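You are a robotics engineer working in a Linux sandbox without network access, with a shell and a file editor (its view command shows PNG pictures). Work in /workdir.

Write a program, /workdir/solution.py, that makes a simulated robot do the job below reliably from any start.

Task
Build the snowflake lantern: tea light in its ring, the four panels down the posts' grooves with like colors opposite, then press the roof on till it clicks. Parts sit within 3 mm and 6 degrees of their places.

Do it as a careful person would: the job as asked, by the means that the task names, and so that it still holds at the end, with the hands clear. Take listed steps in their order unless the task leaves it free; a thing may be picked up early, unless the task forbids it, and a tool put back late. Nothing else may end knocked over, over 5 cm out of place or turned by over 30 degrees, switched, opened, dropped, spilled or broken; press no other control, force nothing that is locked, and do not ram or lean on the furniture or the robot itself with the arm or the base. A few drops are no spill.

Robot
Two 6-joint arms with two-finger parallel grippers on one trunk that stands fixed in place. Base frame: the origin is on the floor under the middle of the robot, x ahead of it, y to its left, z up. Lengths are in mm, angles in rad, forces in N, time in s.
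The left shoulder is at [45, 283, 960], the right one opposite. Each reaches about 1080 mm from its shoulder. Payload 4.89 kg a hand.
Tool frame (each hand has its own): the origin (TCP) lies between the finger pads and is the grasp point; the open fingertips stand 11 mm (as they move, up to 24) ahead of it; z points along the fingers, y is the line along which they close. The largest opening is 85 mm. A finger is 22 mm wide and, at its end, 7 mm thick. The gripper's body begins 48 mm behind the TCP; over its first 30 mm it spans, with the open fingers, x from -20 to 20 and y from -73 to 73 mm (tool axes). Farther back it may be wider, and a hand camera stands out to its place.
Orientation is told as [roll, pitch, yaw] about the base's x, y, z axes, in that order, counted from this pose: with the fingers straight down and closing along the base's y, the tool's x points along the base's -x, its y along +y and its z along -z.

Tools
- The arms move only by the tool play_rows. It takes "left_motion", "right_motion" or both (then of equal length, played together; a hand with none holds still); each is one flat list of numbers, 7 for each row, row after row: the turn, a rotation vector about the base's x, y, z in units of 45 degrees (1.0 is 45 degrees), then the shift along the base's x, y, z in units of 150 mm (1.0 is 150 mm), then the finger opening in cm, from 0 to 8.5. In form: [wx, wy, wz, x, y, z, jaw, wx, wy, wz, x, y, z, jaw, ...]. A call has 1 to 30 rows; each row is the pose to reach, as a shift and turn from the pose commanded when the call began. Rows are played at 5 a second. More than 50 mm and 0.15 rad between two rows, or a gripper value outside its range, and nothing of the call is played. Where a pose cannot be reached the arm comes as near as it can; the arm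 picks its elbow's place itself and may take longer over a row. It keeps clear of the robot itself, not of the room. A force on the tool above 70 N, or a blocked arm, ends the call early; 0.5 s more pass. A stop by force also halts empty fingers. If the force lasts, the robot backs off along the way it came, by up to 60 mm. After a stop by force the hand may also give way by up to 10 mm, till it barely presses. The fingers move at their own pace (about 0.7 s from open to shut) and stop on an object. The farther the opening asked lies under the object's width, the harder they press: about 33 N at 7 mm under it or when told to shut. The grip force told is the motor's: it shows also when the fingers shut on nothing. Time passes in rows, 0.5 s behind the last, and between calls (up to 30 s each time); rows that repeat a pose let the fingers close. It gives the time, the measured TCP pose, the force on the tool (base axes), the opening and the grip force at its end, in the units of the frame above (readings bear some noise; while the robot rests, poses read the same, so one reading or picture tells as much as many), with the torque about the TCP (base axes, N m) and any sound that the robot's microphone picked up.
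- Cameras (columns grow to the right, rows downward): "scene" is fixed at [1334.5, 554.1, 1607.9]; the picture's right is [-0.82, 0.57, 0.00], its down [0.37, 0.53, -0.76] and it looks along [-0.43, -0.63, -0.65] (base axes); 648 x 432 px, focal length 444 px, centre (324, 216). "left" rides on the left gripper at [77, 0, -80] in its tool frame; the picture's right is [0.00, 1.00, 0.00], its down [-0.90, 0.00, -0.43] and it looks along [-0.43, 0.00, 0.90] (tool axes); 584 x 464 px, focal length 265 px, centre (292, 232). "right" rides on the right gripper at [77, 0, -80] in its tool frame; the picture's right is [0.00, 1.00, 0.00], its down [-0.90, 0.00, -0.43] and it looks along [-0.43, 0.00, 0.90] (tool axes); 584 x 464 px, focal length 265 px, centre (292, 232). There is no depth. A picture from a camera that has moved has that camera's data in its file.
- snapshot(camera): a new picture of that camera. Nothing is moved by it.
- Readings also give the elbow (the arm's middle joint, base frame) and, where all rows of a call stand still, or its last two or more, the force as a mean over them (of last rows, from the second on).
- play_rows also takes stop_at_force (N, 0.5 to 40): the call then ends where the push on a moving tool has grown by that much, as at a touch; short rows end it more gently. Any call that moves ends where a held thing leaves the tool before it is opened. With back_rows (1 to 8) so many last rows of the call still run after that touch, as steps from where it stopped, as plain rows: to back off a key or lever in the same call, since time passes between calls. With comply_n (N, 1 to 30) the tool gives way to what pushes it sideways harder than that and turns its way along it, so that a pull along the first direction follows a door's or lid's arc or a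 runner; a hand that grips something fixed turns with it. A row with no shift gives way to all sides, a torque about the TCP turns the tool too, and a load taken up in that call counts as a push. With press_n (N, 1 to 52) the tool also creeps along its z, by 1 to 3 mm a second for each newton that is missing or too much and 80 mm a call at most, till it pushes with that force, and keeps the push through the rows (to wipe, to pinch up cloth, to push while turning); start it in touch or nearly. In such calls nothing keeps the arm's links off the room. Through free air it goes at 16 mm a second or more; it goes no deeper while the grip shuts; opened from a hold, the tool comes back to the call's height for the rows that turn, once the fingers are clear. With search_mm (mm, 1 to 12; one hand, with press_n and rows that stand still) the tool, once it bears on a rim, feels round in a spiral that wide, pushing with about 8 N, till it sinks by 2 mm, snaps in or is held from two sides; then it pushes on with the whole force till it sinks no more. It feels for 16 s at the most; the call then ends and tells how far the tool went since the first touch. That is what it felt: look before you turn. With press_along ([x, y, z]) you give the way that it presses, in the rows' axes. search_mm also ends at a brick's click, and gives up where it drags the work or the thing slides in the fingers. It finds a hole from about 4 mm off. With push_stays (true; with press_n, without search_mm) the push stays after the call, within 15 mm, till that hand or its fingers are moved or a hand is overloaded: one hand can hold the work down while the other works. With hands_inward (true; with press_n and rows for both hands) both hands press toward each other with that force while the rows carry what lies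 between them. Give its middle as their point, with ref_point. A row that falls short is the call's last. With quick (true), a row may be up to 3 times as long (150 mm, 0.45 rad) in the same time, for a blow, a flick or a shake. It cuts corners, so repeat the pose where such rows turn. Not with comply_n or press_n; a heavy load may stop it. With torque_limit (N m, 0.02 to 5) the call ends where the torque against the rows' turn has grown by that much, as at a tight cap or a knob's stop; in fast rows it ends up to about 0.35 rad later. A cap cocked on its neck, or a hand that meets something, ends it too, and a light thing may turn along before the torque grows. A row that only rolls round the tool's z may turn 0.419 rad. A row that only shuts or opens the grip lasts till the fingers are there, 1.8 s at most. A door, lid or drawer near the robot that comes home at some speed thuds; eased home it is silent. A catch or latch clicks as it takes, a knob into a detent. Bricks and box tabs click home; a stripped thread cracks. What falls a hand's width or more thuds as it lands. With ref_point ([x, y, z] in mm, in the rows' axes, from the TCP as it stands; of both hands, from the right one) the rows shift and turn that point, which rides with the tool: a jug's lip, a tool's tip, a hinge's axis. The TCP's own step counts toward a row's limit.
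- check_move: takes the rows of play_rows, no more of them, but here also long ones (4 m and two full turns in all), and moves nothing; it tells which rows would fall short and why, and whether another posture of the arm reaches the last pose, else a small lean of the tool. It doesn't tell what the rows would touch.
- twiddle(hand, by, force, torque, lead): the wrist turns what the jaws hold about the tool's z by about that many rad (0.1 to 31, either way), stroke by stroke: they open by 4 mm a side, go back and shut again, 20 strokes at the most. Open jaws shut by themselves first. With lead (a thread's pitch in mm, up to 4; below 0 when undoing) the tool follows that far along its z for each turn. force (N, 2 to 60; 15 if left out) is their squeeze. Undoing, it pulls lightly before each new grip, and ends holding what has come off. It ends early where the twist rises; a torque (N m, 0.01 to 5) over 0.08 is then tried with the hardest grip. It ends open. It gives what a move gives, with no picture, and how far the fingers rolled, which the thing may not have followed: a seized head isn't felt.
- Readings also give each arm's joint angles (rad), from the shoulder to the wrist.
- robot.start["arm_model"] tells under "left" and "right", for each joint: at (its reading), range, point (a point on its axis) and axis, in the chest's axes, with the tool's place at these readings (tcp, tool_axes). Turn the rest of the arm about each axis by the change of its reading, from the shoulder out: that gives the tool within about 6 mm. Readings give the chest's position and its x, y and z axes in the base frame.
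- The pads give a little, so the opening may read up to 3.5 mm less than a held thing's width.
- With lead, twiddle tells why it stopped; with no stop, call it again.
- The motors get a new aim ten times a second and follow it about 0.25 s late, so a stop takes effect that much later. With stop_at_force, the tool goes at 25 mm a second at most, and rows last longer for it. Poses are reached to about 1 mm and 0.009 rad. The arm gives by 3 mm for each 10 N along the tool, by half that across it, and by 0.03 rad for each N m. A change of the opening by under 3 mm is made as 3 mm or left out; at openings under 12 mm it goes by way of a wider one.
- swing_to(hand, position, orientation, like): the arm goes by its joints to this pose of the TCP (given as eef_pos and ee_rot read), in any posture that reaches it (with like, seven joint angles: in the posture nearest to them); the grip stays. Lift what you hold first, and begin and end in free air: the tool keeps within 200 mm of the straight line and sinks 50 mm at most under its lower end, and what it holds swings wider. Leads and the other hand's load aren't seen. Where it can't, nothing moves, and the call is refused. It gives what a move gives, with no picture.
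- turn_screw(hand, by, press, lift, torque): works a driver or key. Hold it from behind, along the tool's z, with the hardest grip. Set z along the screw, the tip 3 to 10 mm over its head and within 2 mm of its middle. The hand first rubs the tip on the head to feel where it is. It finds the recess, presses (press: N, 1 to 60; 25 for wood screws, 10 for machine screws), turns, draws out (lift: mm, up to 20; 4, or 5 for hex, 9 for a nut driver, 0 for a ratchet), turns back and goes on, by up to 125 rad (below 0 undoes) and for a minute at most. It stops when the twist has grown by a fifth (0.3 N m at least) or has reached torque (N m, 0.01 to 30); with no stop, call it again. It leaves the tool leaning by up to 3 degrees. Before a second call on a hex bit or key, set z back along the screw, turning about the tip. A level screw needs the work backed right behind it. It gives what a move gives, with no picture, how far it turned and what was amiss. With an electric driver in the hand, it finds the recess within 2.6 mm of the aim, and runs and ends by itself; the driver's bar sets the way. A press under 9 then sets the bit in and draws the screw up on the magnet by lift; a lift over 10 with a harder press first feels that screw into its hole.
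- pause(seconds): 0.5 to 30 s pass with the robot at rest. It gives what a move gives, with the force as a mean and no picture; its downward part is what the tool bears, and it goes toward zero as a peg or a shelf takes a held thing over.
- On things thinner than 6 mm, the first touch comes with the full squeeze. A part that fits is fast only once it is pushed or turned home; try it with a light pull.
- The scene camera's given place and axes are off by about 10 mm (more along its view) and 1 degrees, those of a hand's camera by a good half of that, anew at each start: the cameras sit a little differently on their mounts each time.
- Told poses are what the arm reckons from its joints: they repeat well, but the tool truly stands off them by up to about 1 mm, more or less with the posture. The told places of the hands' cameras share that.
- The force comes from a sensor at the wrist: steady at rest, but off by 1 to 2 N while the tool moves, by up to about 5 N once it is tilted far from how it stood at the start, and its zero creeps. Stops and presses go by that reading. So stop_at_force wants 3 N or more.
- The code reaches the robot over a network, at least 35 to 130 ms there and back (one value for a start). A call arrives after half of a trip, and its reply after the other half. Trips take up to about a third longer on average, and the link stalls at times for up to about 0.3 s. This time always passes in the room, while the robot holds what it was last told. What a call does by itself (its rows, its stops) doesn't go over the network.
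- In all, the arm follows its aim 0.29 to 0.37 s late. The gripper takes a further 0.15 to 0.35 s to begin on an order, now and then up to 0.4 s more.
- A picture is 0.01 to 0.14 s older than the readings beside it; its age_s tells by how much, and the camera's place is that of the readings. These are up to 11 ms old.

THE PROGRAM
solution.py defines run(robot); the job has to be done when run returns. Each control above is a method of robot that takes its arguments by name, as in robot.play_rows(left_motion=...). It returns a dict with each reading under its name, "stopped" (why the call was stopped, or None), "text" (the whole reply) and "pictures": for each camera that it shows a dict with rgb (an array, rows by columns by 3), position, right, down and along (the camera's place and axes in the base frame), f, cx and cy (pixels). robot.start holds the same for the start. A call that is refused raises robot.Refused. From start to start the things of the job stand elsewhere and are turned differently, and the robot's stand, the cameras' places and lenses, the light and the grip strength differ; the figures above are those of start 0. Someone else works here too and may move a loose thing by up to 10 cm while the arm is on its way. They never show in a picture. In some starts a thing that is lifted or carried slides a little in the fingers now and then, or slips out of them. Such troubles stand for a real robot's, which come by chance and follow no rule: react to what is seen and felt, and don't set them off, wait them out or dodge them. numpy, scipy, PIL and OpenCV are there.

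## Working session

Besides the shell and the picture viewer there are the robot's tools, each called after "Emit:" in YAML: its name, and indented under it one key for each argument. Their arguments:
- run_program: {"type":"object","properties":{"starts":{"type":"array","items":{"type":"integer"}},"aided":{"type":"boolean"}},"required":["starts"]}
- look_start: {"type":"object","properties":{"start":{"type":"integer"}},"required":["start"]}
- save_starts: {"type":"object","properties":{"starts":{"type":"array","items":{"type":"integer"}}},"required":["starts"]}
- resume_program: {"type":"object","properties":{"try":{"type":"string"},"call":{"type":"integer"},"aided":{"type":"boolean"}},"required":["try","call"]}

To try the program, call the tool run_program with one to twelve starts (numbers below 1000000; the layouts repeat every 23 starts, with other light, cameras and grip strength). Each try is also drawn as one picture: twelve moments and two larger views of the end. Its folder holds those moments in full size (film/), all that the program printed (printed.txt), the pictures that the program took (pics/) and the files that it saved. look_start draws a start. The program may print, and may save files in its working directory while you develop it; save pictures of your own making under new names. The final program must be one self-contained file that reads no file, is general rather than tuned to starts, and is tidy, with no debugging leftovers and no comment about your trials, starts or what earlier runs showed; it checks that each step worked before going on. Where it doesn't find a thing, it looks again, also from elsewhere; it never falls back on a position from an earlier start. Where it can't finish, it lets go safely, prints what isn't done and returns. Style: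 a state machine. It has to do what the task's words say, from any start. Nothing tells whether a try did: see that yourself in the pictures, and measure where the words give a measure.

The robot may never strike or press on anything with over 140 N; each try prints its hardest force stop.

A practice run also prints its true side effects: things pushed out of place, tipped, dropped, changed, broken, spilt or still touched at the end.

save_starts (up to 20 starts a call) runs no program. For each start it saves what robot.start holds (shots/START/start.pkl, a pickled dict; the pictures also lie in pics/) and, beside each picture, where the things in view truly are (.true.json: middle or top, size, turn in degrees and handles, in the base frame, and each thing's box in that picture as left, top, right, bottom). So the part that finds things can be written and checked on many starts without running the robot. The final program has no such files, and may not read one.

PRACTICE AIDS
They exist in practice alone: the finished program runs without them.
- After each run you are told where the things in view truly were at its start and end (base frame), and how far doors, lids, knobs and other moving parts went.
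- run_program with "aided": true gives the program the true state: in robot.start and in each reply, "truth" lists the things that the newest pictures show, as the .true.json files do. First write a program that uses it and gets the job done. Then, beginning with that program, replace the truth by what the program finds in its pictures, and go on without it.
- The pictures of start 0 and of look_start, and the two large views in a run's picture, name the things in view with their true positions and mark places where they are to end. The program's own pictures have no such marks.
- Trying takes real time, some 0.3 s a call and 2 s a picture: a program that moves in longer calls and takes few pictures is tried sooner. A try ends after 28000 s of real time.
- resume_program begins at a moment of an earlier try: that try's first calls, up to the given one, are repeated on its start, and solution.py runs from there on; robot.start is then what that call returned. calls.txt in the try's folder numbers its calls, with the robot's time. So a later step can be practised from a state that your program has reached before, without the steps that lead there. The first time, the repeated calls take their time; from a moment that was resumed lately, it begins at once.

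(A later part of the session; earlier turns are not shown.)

View /workdir/v/a.png

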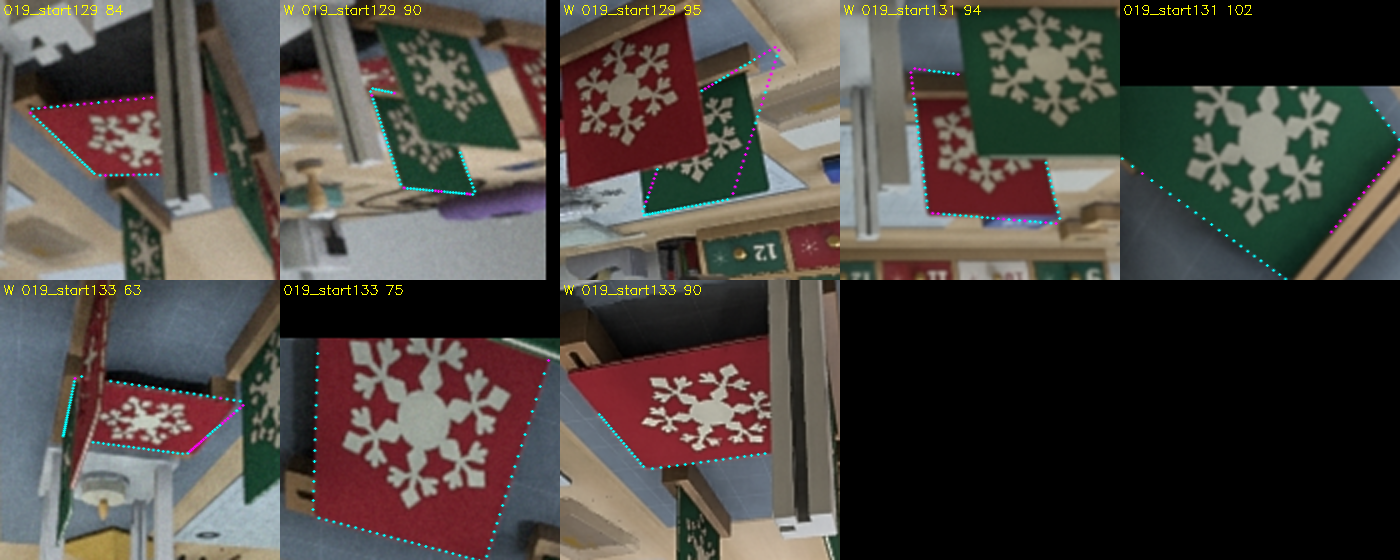

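```bash
cd /workdir; wc -l src/*; cat src/a_geometry.py src/b_fit.py
```

```text
  309 src/a_geometry.py
  230 src/b_fit.py
   66 src/c_find.py
  155 src/d_arm.py
  334 src/e_parts.py
  184 src/f_plan.py
  427 src/g_job.py
 1705 total
"""Builds the snowflake lantern: tea light, four panels, roof.

Every part is known by its shape. Its pose comes from fitting the shape's
edges to the pictures of the hand cameras. While one hand holds a part over its
place, the other hand looks on, so that part and lantern are measured together.
Lengths are in mm, angles in degrees, poses are 4 x 4 matrices.
"""
import itertools
from collections import Counter, defaultdict, namedtuple
from functools import cached_property, lru_cache

import cv2
import numpy as np
from numpy.linalg import inv, norm
from scipy.ndimage import binary_dilation, binary_erosion, binary_fill_holes, label
from scipy.optimize import least_squares
from scipy.spatial import ConvexHull
from scipy.spatial.distance import cdist
from scipy.spatial.transform import Rotation

# ---------------------------------------------------------------- poses

X, Y, Z = np.eye(3)


def shift(*offset):
    matrix = np.eye(4)
    matrix[:3, 3] = np.ravel(offset)
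    return matrix


def rotation(vector):
    """The turn by a rotation vector in degrees."""
    matrix = np.eye(4)
    matrix[:3, :3] = cv2.Rodrigues(np.radians(np.asarray(vector, float)))[0]
    return matrix


def twist(six):
    return shift(six[:3]) @ rotation(six[3:])


def untwist(pose):
    return np.r_[pose[:3, 3], Rotation.from_matrix(pose[:3, :3]).as_rotvec(degrees=True)]


def carry(pose, points):
    return np.asarray(points, float) @ pose[:3, :3].T + pose[:3, 3]


def placed(pose, position):
    """The orientation of pose at another position."""
    return shift(position - pose[:3, 3]) @ pose


def unit(vector):
    return vector / np.maximum(norm(vector, axis=-1, keepdims=True), 1e-9)


def angle(a, b):
    return np.degrees(np.arctan2(norm(np.cross(a, b)), np.dot(a, b)))


def swing(a, b):
    """The shortest turn from direction a to direction b, as a rotation vector."""
    return unit(np.cross(a, b)) * angle(a, b)


def gap(a, b):
    """Distance and angle between two poses."""
    six = untwist(inv(a) @ b)
    return norm(six[:3]), norm(six[3:])


def heading(vector):
    return np.degrees(np.arctan2(vector[1], vector[0]))


def span(limit, step):
    count = int(limit / step)
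    return np.arange(-count, count + 1) * float(step)


# ---------------------------------------------------------------- shapes

FINGERS_DOWN = rotation(180 * Y)


def box(x0, x1, y0, y1, z0, z1):
    return np.array(list(itertools.product((x0, x1), (y0, y1), (z0, z1))), float)


def circle(radius, z, count):
    turn = np.arange(count) * 2 * np.pi / count
    return np.c_[radius * np.cos(turn), radius * np.sin(turn), np.full(count, float(z))]


def cylinder(radius, z0, z1):
    return np.vstack([circle(radius, z0, 12), circle(radius, z1, 12)])


def square(half, z):
    return np.array([(half, half, z), (-half, half, z), (-half, -half, z), (half, -half, z)], float)


def line(a, b, count):
    """Samples of a straight edge: rows of point and direction."""
    a, b = np.asarray(a, float), np.asarray(b, float)
    share = ((np.arange(count) + 0.5) / count - 0.5) * max(0.2, 1 - 2 / norm(b - a)) + 0.5
    return np.c_[a + share[:, None] * (b - a), np.tile(unit(b - a), (count, 1))]


def outline(corners, count):
    return np.vstack([line(a, b, count) for a, b in zip(corners, np.roll(corners, -1, 0))])


def rim(radius, z, count):
    points = circle(radius, z, count)
    return np.c_[points, unit(np.cross(Z, points))]


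class Shape:
    """Convex solids with what pictures show of them: edges, round flanks and points of known colour."""

    def __init__(self, solids, edges=(), flanks=(), paint=None):
        self.solids, self.flanks, self.paint = solids, flanks, paint or {}
        self.edges = np.vstack([np.empty((0, 6)), *edges])
        faces = [np.unique(ConvexHull(solid).equations.round(5), axis=0) for solid in solids]
        self.planes = np.vstack(faces)
        self.firsts = np.cumsum([0] + [len(face) for face in faces[:-1]])
        self.corners = np.vstack(solids)

    def features(self, eye):
        """The edge samples for a camera at eye, and which of them show as pale stripes."""
        samples = [self.edges]
        for (r0, z0), (r1, z1), count in self.flanks:
            slope = (r1 - r0) / (z1 - z0)
            cosine = (r0 + slope * (eye[2] - z0)) / max(norm(eye[:2]), 1e-6)
            for side in (1, -1) if abs(cosine) < 0.95 else ():
                turn = np.arctan2(eye[1], eye[0]) + side * np.arccos(cosine)
                out = np.array([np.cos(turn), np.sin(turn), 0])
                samples.append(line(r0 * out + z0 * Z, r1 * out + z1 * Z, count))
        samples = np.vstack(samples)
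        return samples, np.zeros(len(samples), bool)

    def painted(self, eye):
        """For each colour, the points that have it for a camera at eye."""
        return self.paint

    def hides(self, points, eye, grow):
        """Which points are hidden from the eye by the solids, grown by so much."""
        depth = points @ self.planes[:, :3].T + self.planes[:, 3] - grow
        rate = (eye - points) @ self.planes[:, :3].T + 1e-12
        cross = -depth / rate
        enter = np.maximum.reduceat(np.where(rate < 0, cross, 0), self.firsts, axis=1)
        leave = np.minimum.reduceat(np.where(rate > 0, cross, 1), self.firsts, axis=1)
        return (np.maximum(enter, 0) < np.minimum(leave, 1)).any(1)

    def distance(self, points):
        """For each point, a lower bound of its distance from the solids."""
        depth = points @ self.planes[:, :3].T + self.planes[:, 3]
        return np.maximum.reduceat(depth, self.firsts, axis=1).min(1)

    @cached_property
    def skin(self):
        """Points all over the surface, for clearance checks."""
        points = []
        for solid in self.solids:
            for a, b, c in solid[ConvexHull(solid).simplices]:
                count = int(max(norm(a - b), norm(b - c), norm(c - a)) / 4) + 1
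                i, j = np.triu_indices(count + 1)
                points.append(a + np.outer(i, b - c) / count + np.outer(j, c - a) / count)
        points = np.vstack(points)
        keep = np.unique(np.floor(points / 6), axis=0, return_index=True)[1]
        return np.vstack([points[keep], self.corners])


# The lantern's frame has its origin under the middle of its base, on the board.
FLOOR, POST_TOP = 12.0, 107.0
GROOVE_LINE, RING_RADIUS, RING_TOP = 41.0, 19.05, 18.0
BOARD_HALF, BOARD_THICKNESS = np.array([95.0, 280.0]), 9.0
RACKS = [np.array([x, y, 0.0]) for y in (114, 222) for x in (-44, 44)]
RACK_TOP = 16.0
PANEL_HALF, PANEL_HEIGHT = 38.0, 94.0
LIGHT_RADIUS, LIGHT_BODY, LIGHT_HEIGHT = 18.4, 16.1, 35.0
ROOF_HALF, ROOF_SEAT, KNOB_RADIUS, KNOB_FOOT, KNOB_TOP = 56.25, 100.7, 8.0, 37.6, 55.0


def base_shape():
    inner, outer, lip, cheek, deep = 35.1, 46.95, 39.6, 42.4, 38.5
    section = np.array([(inner, inner), (lip, inner), (lip, deep), (cheek, deep), (cheek, inner),
                        (outer, inner), (outer, outer), (inner, outer), (inner, cheek),
                        (deep, cheek), (deep, lip), (inner, lip)])
    solids = [box(-52, 52, -52, 52, 0, FLOOR - 0.7)]
    edges = [outline(square(52, FLOOR - 0.7), 20), rim(RING_RADIUS, RING_TOP, 32), rim(22.25, RING_TOP, 32)]
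    for signs in itertools.product((1, -1), repeat=2):
        corners = section * signs
        for i, corner in enumerate(corners):
            edges.append(line([*corner, POST_TOP], [*corners[(i + 1) % 12], POST_TOP], 5 if i in (5, 6) else 1))
            if i in (0, 1, 4, 5, 6, 7, 8, 11):
                edges.append(line([*corner, FLOOR], [*corner, POST_TOP], 10))
        for part in ((inner, lip, inner, lip), (deep, outer, deep, outer),
                     (cheek, outer, inner, outer), (inner, outer, cheek, outer)):
            solids.append(box(*part, 0, POST_TOP) * [*signs, 1])
    return Shape(solids, edges)


def board_shape():
    (a, b), low = BOARD_HALF, -BOARD_THICKNESS
    racks = [box(-7, 7, -45, 45, 0, RACK_TOP) + rack for rack in RACKS]
    return Shape([box(-a, a, -b, b, low, 0), box(-170, 900, -900, 900, low - 30, low), *racks])


def light_shape():
    flame = [(2.6, LIGHT_BODY + 1), (4.0, 22.0), (0.8, LIGHT_HEIGHT - 0.5)]
    return Shape([cylinder(LIGHT_RADIUS, 0, LIGHT_BODY), np.vstack([circle(*ring, 6) for ring in flame])],
                 [rim(LIGHT_RADIUS, LIGHT_BODY, 48), rim(LIGHT_RADIUS, 1, 40)],
                 [((LIGHT_RADIUS, 1), (LIGHT_RADIUS, LIGHT_BODY - 1), 5), ((4.3, 24.0), (1.85, 33.0), 5)],
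                 {"yellow": np.outer((21, 23, 25, 27), Z), "cream": circle(13, 12, 12)})


def roof_shape():
    eave, peak = square(ROOF_HALF, 9.65), square(7.0, KNOB_FOOT)
    return Shape([np.vstack([square(ROOF_HALF, 7.0), eave, peak]), box(-50, 50, -50, 50, 0, 7.5),
                  cylinder(KNOB_RADIUS, KNOB_FOOT - 1, KNOB_TOP)],
                 [outline(eave, 20), rim(KNOB_RADIUS - 0.5, KNOB_TOP, 12),
                  *[line(a, b, 8) for a, b in zip(eave, peak)]],
                 [((KNOB_RADIUS, KNOB_FOOT + 2), (KNOB_RADIUS, KNOB_TOP - 2), 6)],
                 {"yellow": np.vstack([circle(44, 12, 16), circle(28, 20, 8)])})


class PanelShape(Shape):
    """A sheet in the x-z plane, standing on its origin, with a pale snowflake and a pale core."""

    MIDDLE = np.array([0, 0, PANEL_HEIGHT / 2])
    RIM = np.array([(-1, 0, -1), (1, 0, -1), (1, 0, 1), (-1, 0, 1)]) * [PANEL_HALF, 0, PANEL_HEIGHT / 2]
    FLAKE_SPREAD = 14.0

    def __init__(self):
        def sixfold(*spots):
            return np.array([carry(rotation((turn + 60 * k) * Y), radius * Z) for radius, turn in spots for k in range(6)])

        flake = sixfold((5, 30), (13, 0), (28, 0), (23, 17), (23, -17))
        ground = np.vstack([sixfold((15, 30), (30, 30)), outline(self.RIM * [0.83, 0, 0.9], 6)[:, :3]])
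        super().__init__([box(-PANEL_HALF, PANEL_HALF, -1, 1, 0, PANEL_HEIGHT)], [outline(self.RIM + self.MIDDLE, 24)],
                         paint={"pale": flake + self.MIDDLE, "panel": ground + self.MIDDLE})

    def features(self, eye):
        samples = self.edges.copy()
        sight = eye - samples[:, :3]
        facing = (np.cross(samples[:, 3:], -Y) * sight).sum(1)
        breadth = 2 * facing / np.hypot(facing, eye[1]) / norm(sight, axis=1)
        edge_on = abs(unit(eye - self.MIDDLE)[1]) < 0.17
        stripes = (breadth > 0.01) | edge_on
        samples[:, 1] = np.sign(eye[1]) * np.where(facing > 0, 0.4, 1.0) * ~stripes
        shown = ~stripes | (facing > 0.15 * norm(sight, axis=1))
        return samples[shown], stripes[shown]

    def painted(self, eye):
        if abs(unit(eye - self.MIDDLE)[1]) < 0.3:
            return {}
        return {colour: points + np.sign(eye[1]) * Y for colour, points in self.paint.items()}


def fingertips(opening):
    """How far the fingertips stand ahead of the TCP."""
    return 24 - 13 * (opening / 85) ** 2


@lru_cache(maxsize=None)
def hand_shape(opening, with_camera=True):
    tip, pad = fingertips(opening), opening / 2
    finger = [box(-11, 11, pad, pad + 7, tip - 38, tip), box(-10, 10, pad + 6, pad + 14, tip - 42, tip - 6),
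              np.vstack([box(-14, 14, pad, pad + 16, tip - 40, tip - 37),
                         box(-15, 15, pad, pad + 34, tip - 52, tip - 46),
                         box(-20, 20, 3, 66 + 0.08 * opening, -82, -66)])]
    solids = finger + [solid * [1, -1, 1] for solid in finger]
    solids += [box(-20, 20, -42, 42, -105, -48), cylinder(43, -290, -100), box(-57, -30, -19, 19, -128, -82)]
    return Shape(solids + [box(35, 100, -16, 16, -125, -80)] * with_camera)


BASE, BOARD, LIGHT, ROOF, PANEL = base_shape(), board_shape(), light_shape(), roof_shape(), PanelShape()


class Body:
    """A shape at a pose."""

    def __init__(self, shape, pose):
        self.shape, self.pose = shape, pose

    def hides(self, points, eye, grow):
        local = inv(self.pose)
        return self.shape.hides(carry(local, points), carry(local, eye), grow)

    def distance(self, points):
        return self.shape.distance(carry(inv(self.pose), points))


def clearance(shape, pose, obstacles, enough=15.0):
    """How near the shape at this pose comes to the obstacles, up to enough."""
    points = carry(pose, shape.skin)
    least = enough
    for body in obstacles:
        local, corners = carry(inv(body.pose), points), body.shape.corners
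        near = local[((local > corners.min(0) - least) & (local < corners.max(0) + least)).all(1)]
        if len(near):
            least = min(least, body.shape.distance(near).min())
    return least


# ---------------------------------------------------------------- fitting shapes to pictures

Fit = namedtuple("Fit", "support count")


class View:
    """A picture, its camera's pose, and the hands that stand in its way."""

    def __init__(self, picture, mount=np.eye(4), hands=(), tool=None):
        axes = np.array([picture["right"], picture["down"], picture["along"]], float).T
        self.told = shift(picture["position"])
        self.told[:3, :3] = Rotation.from_matrix(axes).as_matrix()
        self.pose = self.told @ mount
        self.focal = picture["f"]
        self.centre = np.array([picture["cx"], picture["cy"]]) - 0.5
        rgb = np.asarray(picture["rgb"], np.float32)
        self.rgb = rgb * np.float32(170 / max(np.percentile(rgb, 90), 20))
        self.size = np.array(rgb.shape[1::-1])
        self.hands, self.tool = hands, tool

    @property
    def eye(self):
        return self.pose[:3, 3]

    def project(self, points):
        local = (points - self.eye) @ self.pose[:3, :3]
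        return local[..., :2] / np.maximum(local[..., 2:], 1e-3) * self.focal + self.centre

    def rays(self, pixels):
        return unit(np.c_[(pixels - self.centre) / self.focal, np.ones(len(pixels))] @ self.pose[:3, :3].T)

    def inside(self, pixels):
        return ((pixels > 4) & (pixels < self.size - 5)).all(-1)

    def sees(self, points, scene, body=None):
        """Which points lie in the picture and are not hidden."""
        seen = self.inside(self.project(points))
        blockers = [(hand, 1.5) for hand in self.hands]
        blockers += [(other, -0.3 if other is body or other.shape is BOARD else 0.5) for other in scene]
        for blocker, grow in blockers:
            if seen.any():
                seen[seen] = ~blocker.hides(points[seen], self.eye, grow)
        return seen

    def read(self, image, pixels):
        """An image of this view's size at whole pixels."""
        at = np.clip(np.rint(pixels), 0, self.size - 1).astype(int)
        return image[at[..., 1], at[..., 0]]

    def features(self, body, scene):
        """The body's edge samples in sight: points, pixels, normals in the picture, stripe or not."""
        samples, stripes = body.shape.features(carry(inv(body.pose), self.eye))
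        points, along = carry(body.pose, samples[:, :3]), samples[:, 3:] @ body.pose[:3, :3].T
        seen = self.sees(points, [body] + [other for other in scene if other is not body], body)
        seen &= norm(np.cross(unit(points - self.eye), along), axis=1) > 0.12
        points, pixels = points[seen], self.project(points[seen])
        along = unit(self.project(points + 0.1 * along[seen]) - pixels)
        return points, pixels, along[:, ::-1] * [-1, 1], stripes[seen]

    def paint(self, body, scene):
        """For each of the body's colours, its points in sight."""
        others = [other for other in scene if other is not body]
        for colour, points in body.shape.painted(carry(inv(body.pose), self.eye)).items():
            points = carry(body.pose, points)
            yield colour, points[self.sees(points, others)]

    @cached_property
    def contrast(self):
        """How clear an edge is at each pixel, for eight directions of its normal."""
        smooth = cv2.GaussianBlur(self.rgb, (0, 0), 1.0)
        dx, dy = cv2.Sobel(smooth, -1, 1, 0) / 8, cv2.Sobel(smooth, -1, 0, 1) / 8
        across = np.dstack([norm(dx * np.cos(turn) + dy * np.sin(turn), axis=2)
                            for turn in np.arange(8, dtype=np.float32) * np.float32(np.pi / 8)])
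        clear = np.maximum(across - np.roll(across, 4, axis=2), 0)
        return clear / (clear + 10)

    @cached_property
    def colours(self):
        """Masks of the colours that the parts have."""
        red, green, blue = np.log(cv2.GaussianBlur(self.rgb, (0, 0), 0.8) + 8).transpose(2, 0, 1)
        warm, sunny = red - green, green - blue
        masks = {"red": (warm > 0.55) & (sunny < 0.3),
                 "green": (warm < -0.28) & (sunny > 0.05),
                 "yellow": (warm > 0.05) & (warm < 0.45) & (sunny > 0.33),
                 "white": (np.abs(warm + 0.02) < 0.09) & (np.abs(sunny) < 0.1) & (green > 4.7),
                 "cream": (np.abs(warm - 0.02) < 0.1) & (np.abs(sunny - 0.11) < 0.13) & (green > 4.2)}
        masks["panel"] = masks["red"] | masks["green"]
        masks["pale"] = ~masks["panel"]
        return masks

    def shows(self, colour, points):
        """Whether the picture has this colour at each of the points."""
        pixels = self.project(points)
        return self.read(self.colours[colour], pixels) & self.inside(pixels)

    def blobs(self, colour, height, smallest, largest):
        """Where patches of a colour lie if they are at that height, for sizes in a range (mm)."""
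        _, _, stats, middles = cv2.connectedComponentsWithStats(self.colours[colour].astype(np.uint8))
        found = []
        for area, ray in zip(stats[1:, cv2.CC_STAT_AREA], self.rays(middles[1:])):
            if area >= 5 and ray[2] < -0.2:
                point = self.eye + ray * (height - self.eye[2]) / ray[2]
                size = np.sqrt(area) * ((point - self.eye) @ self.pose[:3, 2]) / self.focal
                found += [point] * bool(smallest < size < largest)
        return found

    def find_edges(self, pixels, normals, reach, stripes):
        """How far along each normal the picture's edge or stripe lies, and how clear it is."""
        steps = span(reach + 2.5, 0.5)
        profile = 0
        for aside in (-1, 0, 1):
            at = (pixels + aside * normals[:, ::-1] * [-1, 1])[:, None] + steps[:, None] * normals[:, None]
            profile += cv2.remap(self.rgb, at.astype(np.float32), None, cv2.INTER_CUBIC,
                                 borderMode=cv2.BORDER_REPLICATE) / 3
        pale, steps = profile.min(2), steps[3:-3]
        ridge = np.maximum(pale[:, 3:-3] - (pale[:, :-6] + pale[:, 6:]) / 2, 0)
        ridge *= pale[:, 3:-3] > np.maximum(pale[:, :-6], pale[:, 6:]) - 0.5 * ridge
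        signal = np.where(stripes[:, None], ridge, norm(profile[:, 4:-2] - profile[:, 2:-4], axis=2))
        middle = signal[:, 1:-1]
        peaks = (middle >= signal[:, :-2]) & (middle > signal[:, 2:]) & (middle > 7)
        merit = peaks * np.sqrt(middle) * np.exp(-0.5 * (steps[1:-1] / reach) ** 2)
        rows, best = np.arange(len(pixels)), merit.argmax(1) + 1
        before, peak, after = (signal[rows, best + k] for k in (-1, 0, 1))
        offset = steps[best] + 0.25 * (before - after) / np.minimum(before - 2 * peak + after, -1e-6)
        return offset, peak * (merit.max(1) > 0)

    def agreement(self, body, scene):
        """The share of the body's edge samples that the picture confirms, and their number."""
        _, pixels, normals, stripes = self.features(body, scene)
        if not len(pixels):
            return Fit(0.0, 0)
        offset, strength = self.find_edges(pixels, normals, 1.5, stripes)
        return Fit(float(np.mean((np.abs(offset) < 0.8) & (strength > 0))), len(pixels))


def agreement(body, views, scene):
    fits = [view.agreement(body, scene) for view in views]
    count = sum(fit.count for fit in fits)
    return Fit(sum(fit.support * fit.count for fit in fits) / max(count, 1), count)


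def colour_shares(body, views, scene, moves=np.eye(4)[None]):
    """For each of the body's colours in sight, and each small move in the room, the share of points that show it."""
    hits = defaultdict(list)
    for view in views:
        for colour, points in view.paint(body, scene):
            hits[colour].append(view.shows(colour, moved(moves, points)))
    hits = {colour: np.hstack(found) for colour, found in hits.items()}
    return {colour: found.mean(1) for colour, found in hits.items() if found.shape[1] >= 3}


def moved(moves, points):
    return points @ moves[:, :3, :3].transpose(0, 2, 1) + moves[:, None, :3, 3]


def match(body, views, scene, moves):
    """For each small move of the body in the room, how well its edges and colours then match the pictures."""
    total, count = np.zeros(len(moves)), 0
    for view in views:
        points, _, normals, _ = view.features(body, scene)
        every = max(1, len(points) // 150)
        points, normals = points[::every], normals[::every]
        direction = np.rint(np.arctan2(normals[:, 1], normals[:, 0]) * 8 / np.pi).astype(int) % 8
        pixels = view.project(moved(moves, points))
        at = np.clip(np.rint(pixels), 0, view.size - 1).astype(int)
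        total += (view.contrast[at[..., 1], at[..., 0], direction] * view.inside(pixels)).sum(1)
        count += len(points)
    shares = colour_shares(body, views, scene, moves)
    return total / max(count, 1) + (np.prod(list(shares.values()), axis=0) if shares else 0)


def search(body, views, scene, *ranges, frame=None):
    """Moves the body to the best of a grid of shifts and turns (six ranges) in a frame, or in its own."""
    frame = body.pose if frame is None else frame
    grid = np.array(list(itertools.product(*ranges)), float)
    moves = np.tile(np.eye(4), (len(grid), 1, 1))
    moves[:, :3, :3] = Rotation.from_rotvec(grid[:, 3:], degrees=True).as_matrix()
    moves[:, :3, 3] = grid[:, :3]
    moves = frame @ moves @ inv(frame)
    scores = np.concatenate([match(body, views, scene, moves[i:i + 4000]) for i in range(0, len(moves), 4000)])
    scores -= 0.02 * norm(grid / np.maximum(np.abs(grid).max(0), 1), axis=1)
    body.pose = moves[scores.argmax()] @ body.pose
    return scores.max()


def adjust(bodies, views, scene, doubts, reaches=(4, 3, 2.5, 2, 1.5, 1.5)):
    """Fits poses to the edges of the bodies in the views.

    doubts names the bodies and views that may move, each with six standard
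    deviations in its own frame. Returns the covariance of them all.
    """
    free = list(doubts)
    starts = [thing.pose for thing in free]
    prior = np.diag(np.concatenate([np.asarray(doubts[thing], float) ** -2 for thing in free]))
    normal = prior
    for reach in reaches:
        rows, misses, weights = [np.empty((0, len(prior)))], [[]], [[]]
        for view, body in itertools.product(views, bodies):
            points, pixels, normals, stripes = view.features(body, scene)
            if not len(points):
                continue
            offset, strength = view.find_edges(pixels, normals, reach, stripes)
            local = (points - view.eye) @ view.pose[:3, :3]
            slope = np.c_[normals, -(normals * local[:, :2]).sum(1) / local[:, 2]] * view.focal / local[:, 2:]
            slope = slope @ view.pose[:3, :3].T
            row = np.zeros((len(points), len(prior)))
            for thing, sign in ((body, 1), (view, -1)):
                if thing in doubts:
                    axes, i = thing.pose[:3, :3], 6 * free.index(thing)
                    lever = np.radians(np.cross(points - thing.pose[:3, 3], slope))
                    row[:, i:i + 6] = sign * np.c_[slope @ axes, lever @ axes]
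            rows.append(row)
            misses.append(offset)
            weights.append(strength / (strength + 15))
        rows, misses, weights = np.vstack(rows), np.concatenate(misses), np.concatenate(weights)
        drift = np.concatenate([untwist(inv(start) @ thing.pose) for start, thing in zip(starts, free)])
        step = np.zeros(len(prior))
        for _ in range(5):
            weighted = rows.T * weights / (1 + ((misses - rows @ step) / (0.3 * reach)) ** 2) / 0.6 ** 2
            normal = weighted @ rows + prior
            step = np.linalg.solve(normal, weighted @ misses - prior @ drift)
        for i, thing in enumerate(free):
            thing.pose = thing.pose @ twist(step[6 * i:6 * i + 6])
    return inv(normal)


def doubt(mm, degrees):
    return [mm] * 3 + [degrees] * 3
```

```bash
cd /workdir; cat src/c_find.py src/d_arm.py
```

```text
# ---------------------------------------------------------------- finding the lantern

IN_RACKS = [shift(rack) @ rotation(90 * Z) for rack in RACKS]
PANEL_FACE = np.array([(x, 0, z) for x in (-32, 32) for z in (28, 48, 68, 88)] + [(0, 0, 89)], float)
STILL = [0]


def spot_lantern(view):
    """The pose at which a white floor and four racked panels match the picture's colours best."""
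    floor = np.vstack([circle(10, FLOOR, 4), circle(30, FLOOR, 8)])
    places = np.stack(np.meshgrid(span(350, 7) + 750, span(500, 7), span(100, 20) + 800), -1).reshape(-1, 3)
    places = places[view.shows("white", places + FLOOR * Z)]
    places = places[view.shows("white", places[:, None] + floor).mean(1) > 0.6]
    best, best_pose = 0.0, None
    for yaw in range(0, 360, 4):
        turn, rest, score = rotation(yaw * Z), places, np.zeros(len(places))
        for rack in IN_RACKS:
            share = view.shows("panel", rest[:, None] + carry(turn @ rack, PANEL_FACE)).mean(1)
            rest, score = rest[share > 0.3], (score + share)[share > 0.3]
        score += view.shows("white", rest[:, None] + carry(turn, outline(square(47, FLOOR), 4)[:, :3])).mean(1)
        if len(rest) and score.max() > best:
            best, best_pose = score.max(), shift(rest[score.argmax()]) @ turn
    return best_pose


def fixtures(pose):
    """The board and the racked panels that go with a lantern at this pose."""
    return [Body(BOARD, pose)] + [Body(PANEL, pose @ rack) for rack in IN_RACKS]


class Sighting:
    """Where an arm's camera stood, seen from the lantern's base, and how sure that is."""

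    def __init__(self, arm, view, guess, rough):
        base, scene = Body(BASE, guess), fixtures(guess)
        if rough:
            search(base, [view], scene, span(24, 2), span(24, 2), span(32, 4), STILL, STILL, span(4, 2))
        search(base, [view], scene, span(8, 1), span(8, 1), span(9, 1.5), STILL, STILL, STILL)
        scene = fixtures(base.pose)
        covariance = adjust([base], [view], scene, {view: doubt(10, 1.5)}, (3, 2.5, 2, 2, 1.5, 1.5, 1.5))
        fit = view.agreement(base, scene)
        self.good = fit.support > 0.66 and fit.count > 100
        self.arm, self.view, self.camera = arm, view, inv(base.pose) @ view.pose
        self.weight = inv(np.linalg.cholesky(covariance + np.diag(doubt(0.3, 0.05)) ** 2))


def calibrate(arms, sightings, guess):
    """Finds how the cameras sit on their mounts, and returns the pose of the lantern's base."""
    doubts = np.array([200, 200, 200, 0.3, 0.3, 30] + doubt(6, 0.5) * len(arms))

    def misses(values):
        base, *mounts = (twist(six) for six in values.reshape(-1, 6))
        return np.concatenate([values / doubts] + [
            seen.weight @ untwist(inv(guess @ base @ seen.camera) @ seen.view.told @ mounts[arms.index(seen.arm)])
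            for seen in sightings])

    solution = least_squares(misses, np.zeros(len(doubts)), loss="soft_l1", f_scale=2)
    base, *mounts = (twist(six) for six in solution.x.reshape(-1, 6))
    for arm, mount in zip(arms, mounts):
        arm.mount = mount
    base = guess @ base
    base = shift(base[:3, 3]) @ rotation(heading(base[:3, 0]) * Z)
    for seen in sightings:
        seen.view.pose = base @ seen.camera
    return base

# ---------------------------------------------------------------- arms

CAMERA = np.array([77.0, 0.0, -80.0])
CLEAR_SIGHT = unit(np.array([-0.22, 0.0, 1.0]))


def tool_pose(position, yaw, lean):
    """Fingers down and turned by yaw, then leaned so that they point away from the camera's side."""
    return shift(position) @ rotation(yaw * Z) @ rotation(-lean * Y) @ FINGERS_DOWN


def looking_at(target, yaw, lean, distance):
    """The tool pose whose camera has the target in the part of its picture that the fingers leave free."""
    return tool_pose(target, yaw, lean) @ shift(-CAMERA - distance * CLEAR_SIGHT)


def between(a, b, share):
    """A pose on the way from a to b. The wrist never winds through the backward direction."""
    parts = []
    for pose in (a, b):
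        tilt = swing(-Z, pose[:3, 2])
        parts.append(np.r_[pose[:3, 3], tilt, heading(-(rotation(-tilt) @ pose)[:3, 0])])
    mix = parts[0] + share * (parts[1] - parts[0])
    return shift(mix[:3]) @ rotation(mix[3:6]) @ rotation(mix[6] * Z) @ FINGERS_DOWN


def way(a, b, step=40.0):
    """The poses from a to b, at most one row apart."""
    halves = [between(a, b, k / 8) for k in range(9)]
    turn = max(gap(p, q)[1] for p, q in zip(halves, halves[1:])) * 8
    count = int(max(gap(a, b)[0] / step, turn / 7.5)) + 1
    return [between(a, b, k / count) for k in range(1, count + 1)]


class Reach:
    """What an arm can reach with its elbow up, and where its links then lie, from the robot's arm model."""

    def __init__(self, model, chest):
        points, axes = np.array(model["point"]) + chest, np.array(model["axis"])
        self.foot = points[0]
        self.offsets = (points - points[0]) @ axes[1]
        self.hand = (np.array(model["tcp"]) + chest - points[5]) @ model["tool_axes"][2]
        self.wrist = abs((points[6] - points[5]) @ axes[5])
        self.upper, self.fore = (norm(np.cross(points[j] - points[i], axes[1])) for i, j in ((1, 3), (3, 4)))

    def plane(self, pose):
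        """The normal of the arm's plane, the wrist's direction, and the forearm's end as seen from the shoulder."""
        centre = pose[:3, 3] - self.hand * pose[:3, 2] - self.foot
        bearing = np.arctan2(centre[1], centre[0]) - np.arcsin(self.offsets[5] / max(norm(centre[:2]), 250))
        across = np.array([-np.sin(bearing), np.cos(bearing), 0])
        out = np.cross(pose[:3, 2], across)
        return across, out, centre - self.wrist * unit(out) - self.offsets[5] * across

    def spare(self, pose):
        """The length that the arm has to spare at this pose; below 0 it is out of reach."""
        _, out, end = self.plane(pose)
        if norm(end[:2]) < 200 or norm(out) < 0.45 or angle(unit(out), -pose[:3, 0]) > 150:
            return -100.0
        return self.upper + self.fore - norm(end)

    def links(self, pose):
        """Points along the middle of the arm's links."""
        across, out, end = self.plane(pose)
        along = min(self.upper, (self.upper ** 2 - self.fore ** 2 + end @ end) / (2 * norm(end)))
        elbow = along * unit(end) + np.sqrt(self.upper ** 2 - along ** 2) * np.cross(unit(end), across)
        joints = [(0 * Z, 1), (elbow, 1), (elbow, 3), (end, 4), (end, 5), (end + self.wrist * unit(out), 5)]
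        chain = [self.foot + point + self.offsets[joint] * across for point, joint in joints]
        chain.append(carry(pose, -60 * Z))
        return np.vstack([np.linspace(a, b, int(norm(b - a) / 30) + 2) for a, b in zip(chain, chain[1:])])


class Arm:
    """One arm with its hand and camera."""

    def __init__(self, rig, name, side):
        self.rig, self.name, self.side = rig, name, side
        self.reach = Reach(rig.robot.start["arm_model"][name], np.array(rig.reading["chest position"]))
        self.mount = np.eye(4)
        self.aim, self.jaw = self.pose, 85.0
        self.home = tool_pose(self.reach.foot + [420, -60 * side, 170], 0, 0)

    @property
    def pose(self):
        turn = Rotation.from_euler("xyz", self.rig.reading[self.name + "_ee_rot"]).as_rotvec(degrees=True)
        return shift(self.rig.reading[self.name + "_eef_pos"]) @ rotation(turn) @ FINGERS_DOWN

    @property
    def opening(self):
        return self.rig.reading[self.name + "_grip_width"]

    @property
    def force(self):
        return np.array(self.rig.reading[self.name + "_force"])

    def hand(self, with_camera=True):
        return Body(hand_shape(round(self.opening), with_camera), self.pose)

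    def rows(self, poses):
        """The poses as rows, which count from the pose that the arm aims at."""
        rows = []
        for pose in poses:
            turn = untwist(pose @ inv(self.aim))[3:]
            rows += [*(turn / 45), *((pose[:3, 3] - self.aim[:3, 3]) / 150), self.jaw / 10]
        return [float(value) for value in rows]

    def note_aim(self, goal):
        """Estimates the aim: near the goal if the tool got there, else where the tool is."""
        miss = untwist(inv(goal) @ self.pose)
        arrived = norm(miss[:3]) < 2 and norm(miss[3:]) < 1 and not self.rig.reading["stopped"]
        self.aim = goal @ twist(0.35 * miss) if arrived else self.pose

    def play(self, poses, **options):
        """Plays the poses and tells why they ended early, if they did: "stopped" or "short"."""
        for first in range(0, len(poses), 30):
            batch = poses[first:first + 30]
            motion = {self.name + "_motion": self.rows(batch)}
            reading = self.rig.reading = self.rig.robot.play_rows(**motion, **options)
            self.note_aim(batch[-1])
            self.rig.clicked |= any(word in str(reading.get("heard")) for word in ("snap", "click"))
            if reading["stopped"]:
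                return "stopped"
            if "out of reach" in reading["text"]:
                return "short"
        return None

    def move(self, *goals, step=40.0, **options):
        poses, last = [], self.aim
        for goal in goals:
            poses += way(last, goal, step)
            last = goal
        return self.play(poses, **options)

    def slide(self, offset, step=40.0, **options):
        return self.move(shift(offset) @ self.aim, step=step, **options)

    def set_jaw(self, opening):
        self.jaw = opening
        self.play([self.aim])

    def look(self):
        picture = self.rig.robot.snapshot(camera=self.name)["pictures"][self.name]
        return View(picture, self.mount, [arm.hand(arm is not self) for arm in self.rig.arms], self.pose)


class Rig:
    """The robot with its latest reading."""

    def __init__(self, robot):
        self.robot, self.reading, self.clicked = robot, robot.start, False
        self.arms = [Arm(self, "left", 1), Arm(self, "right", -1)]

    def other(self, arm):
        return self.arms[arm is self.arms[0]]
```

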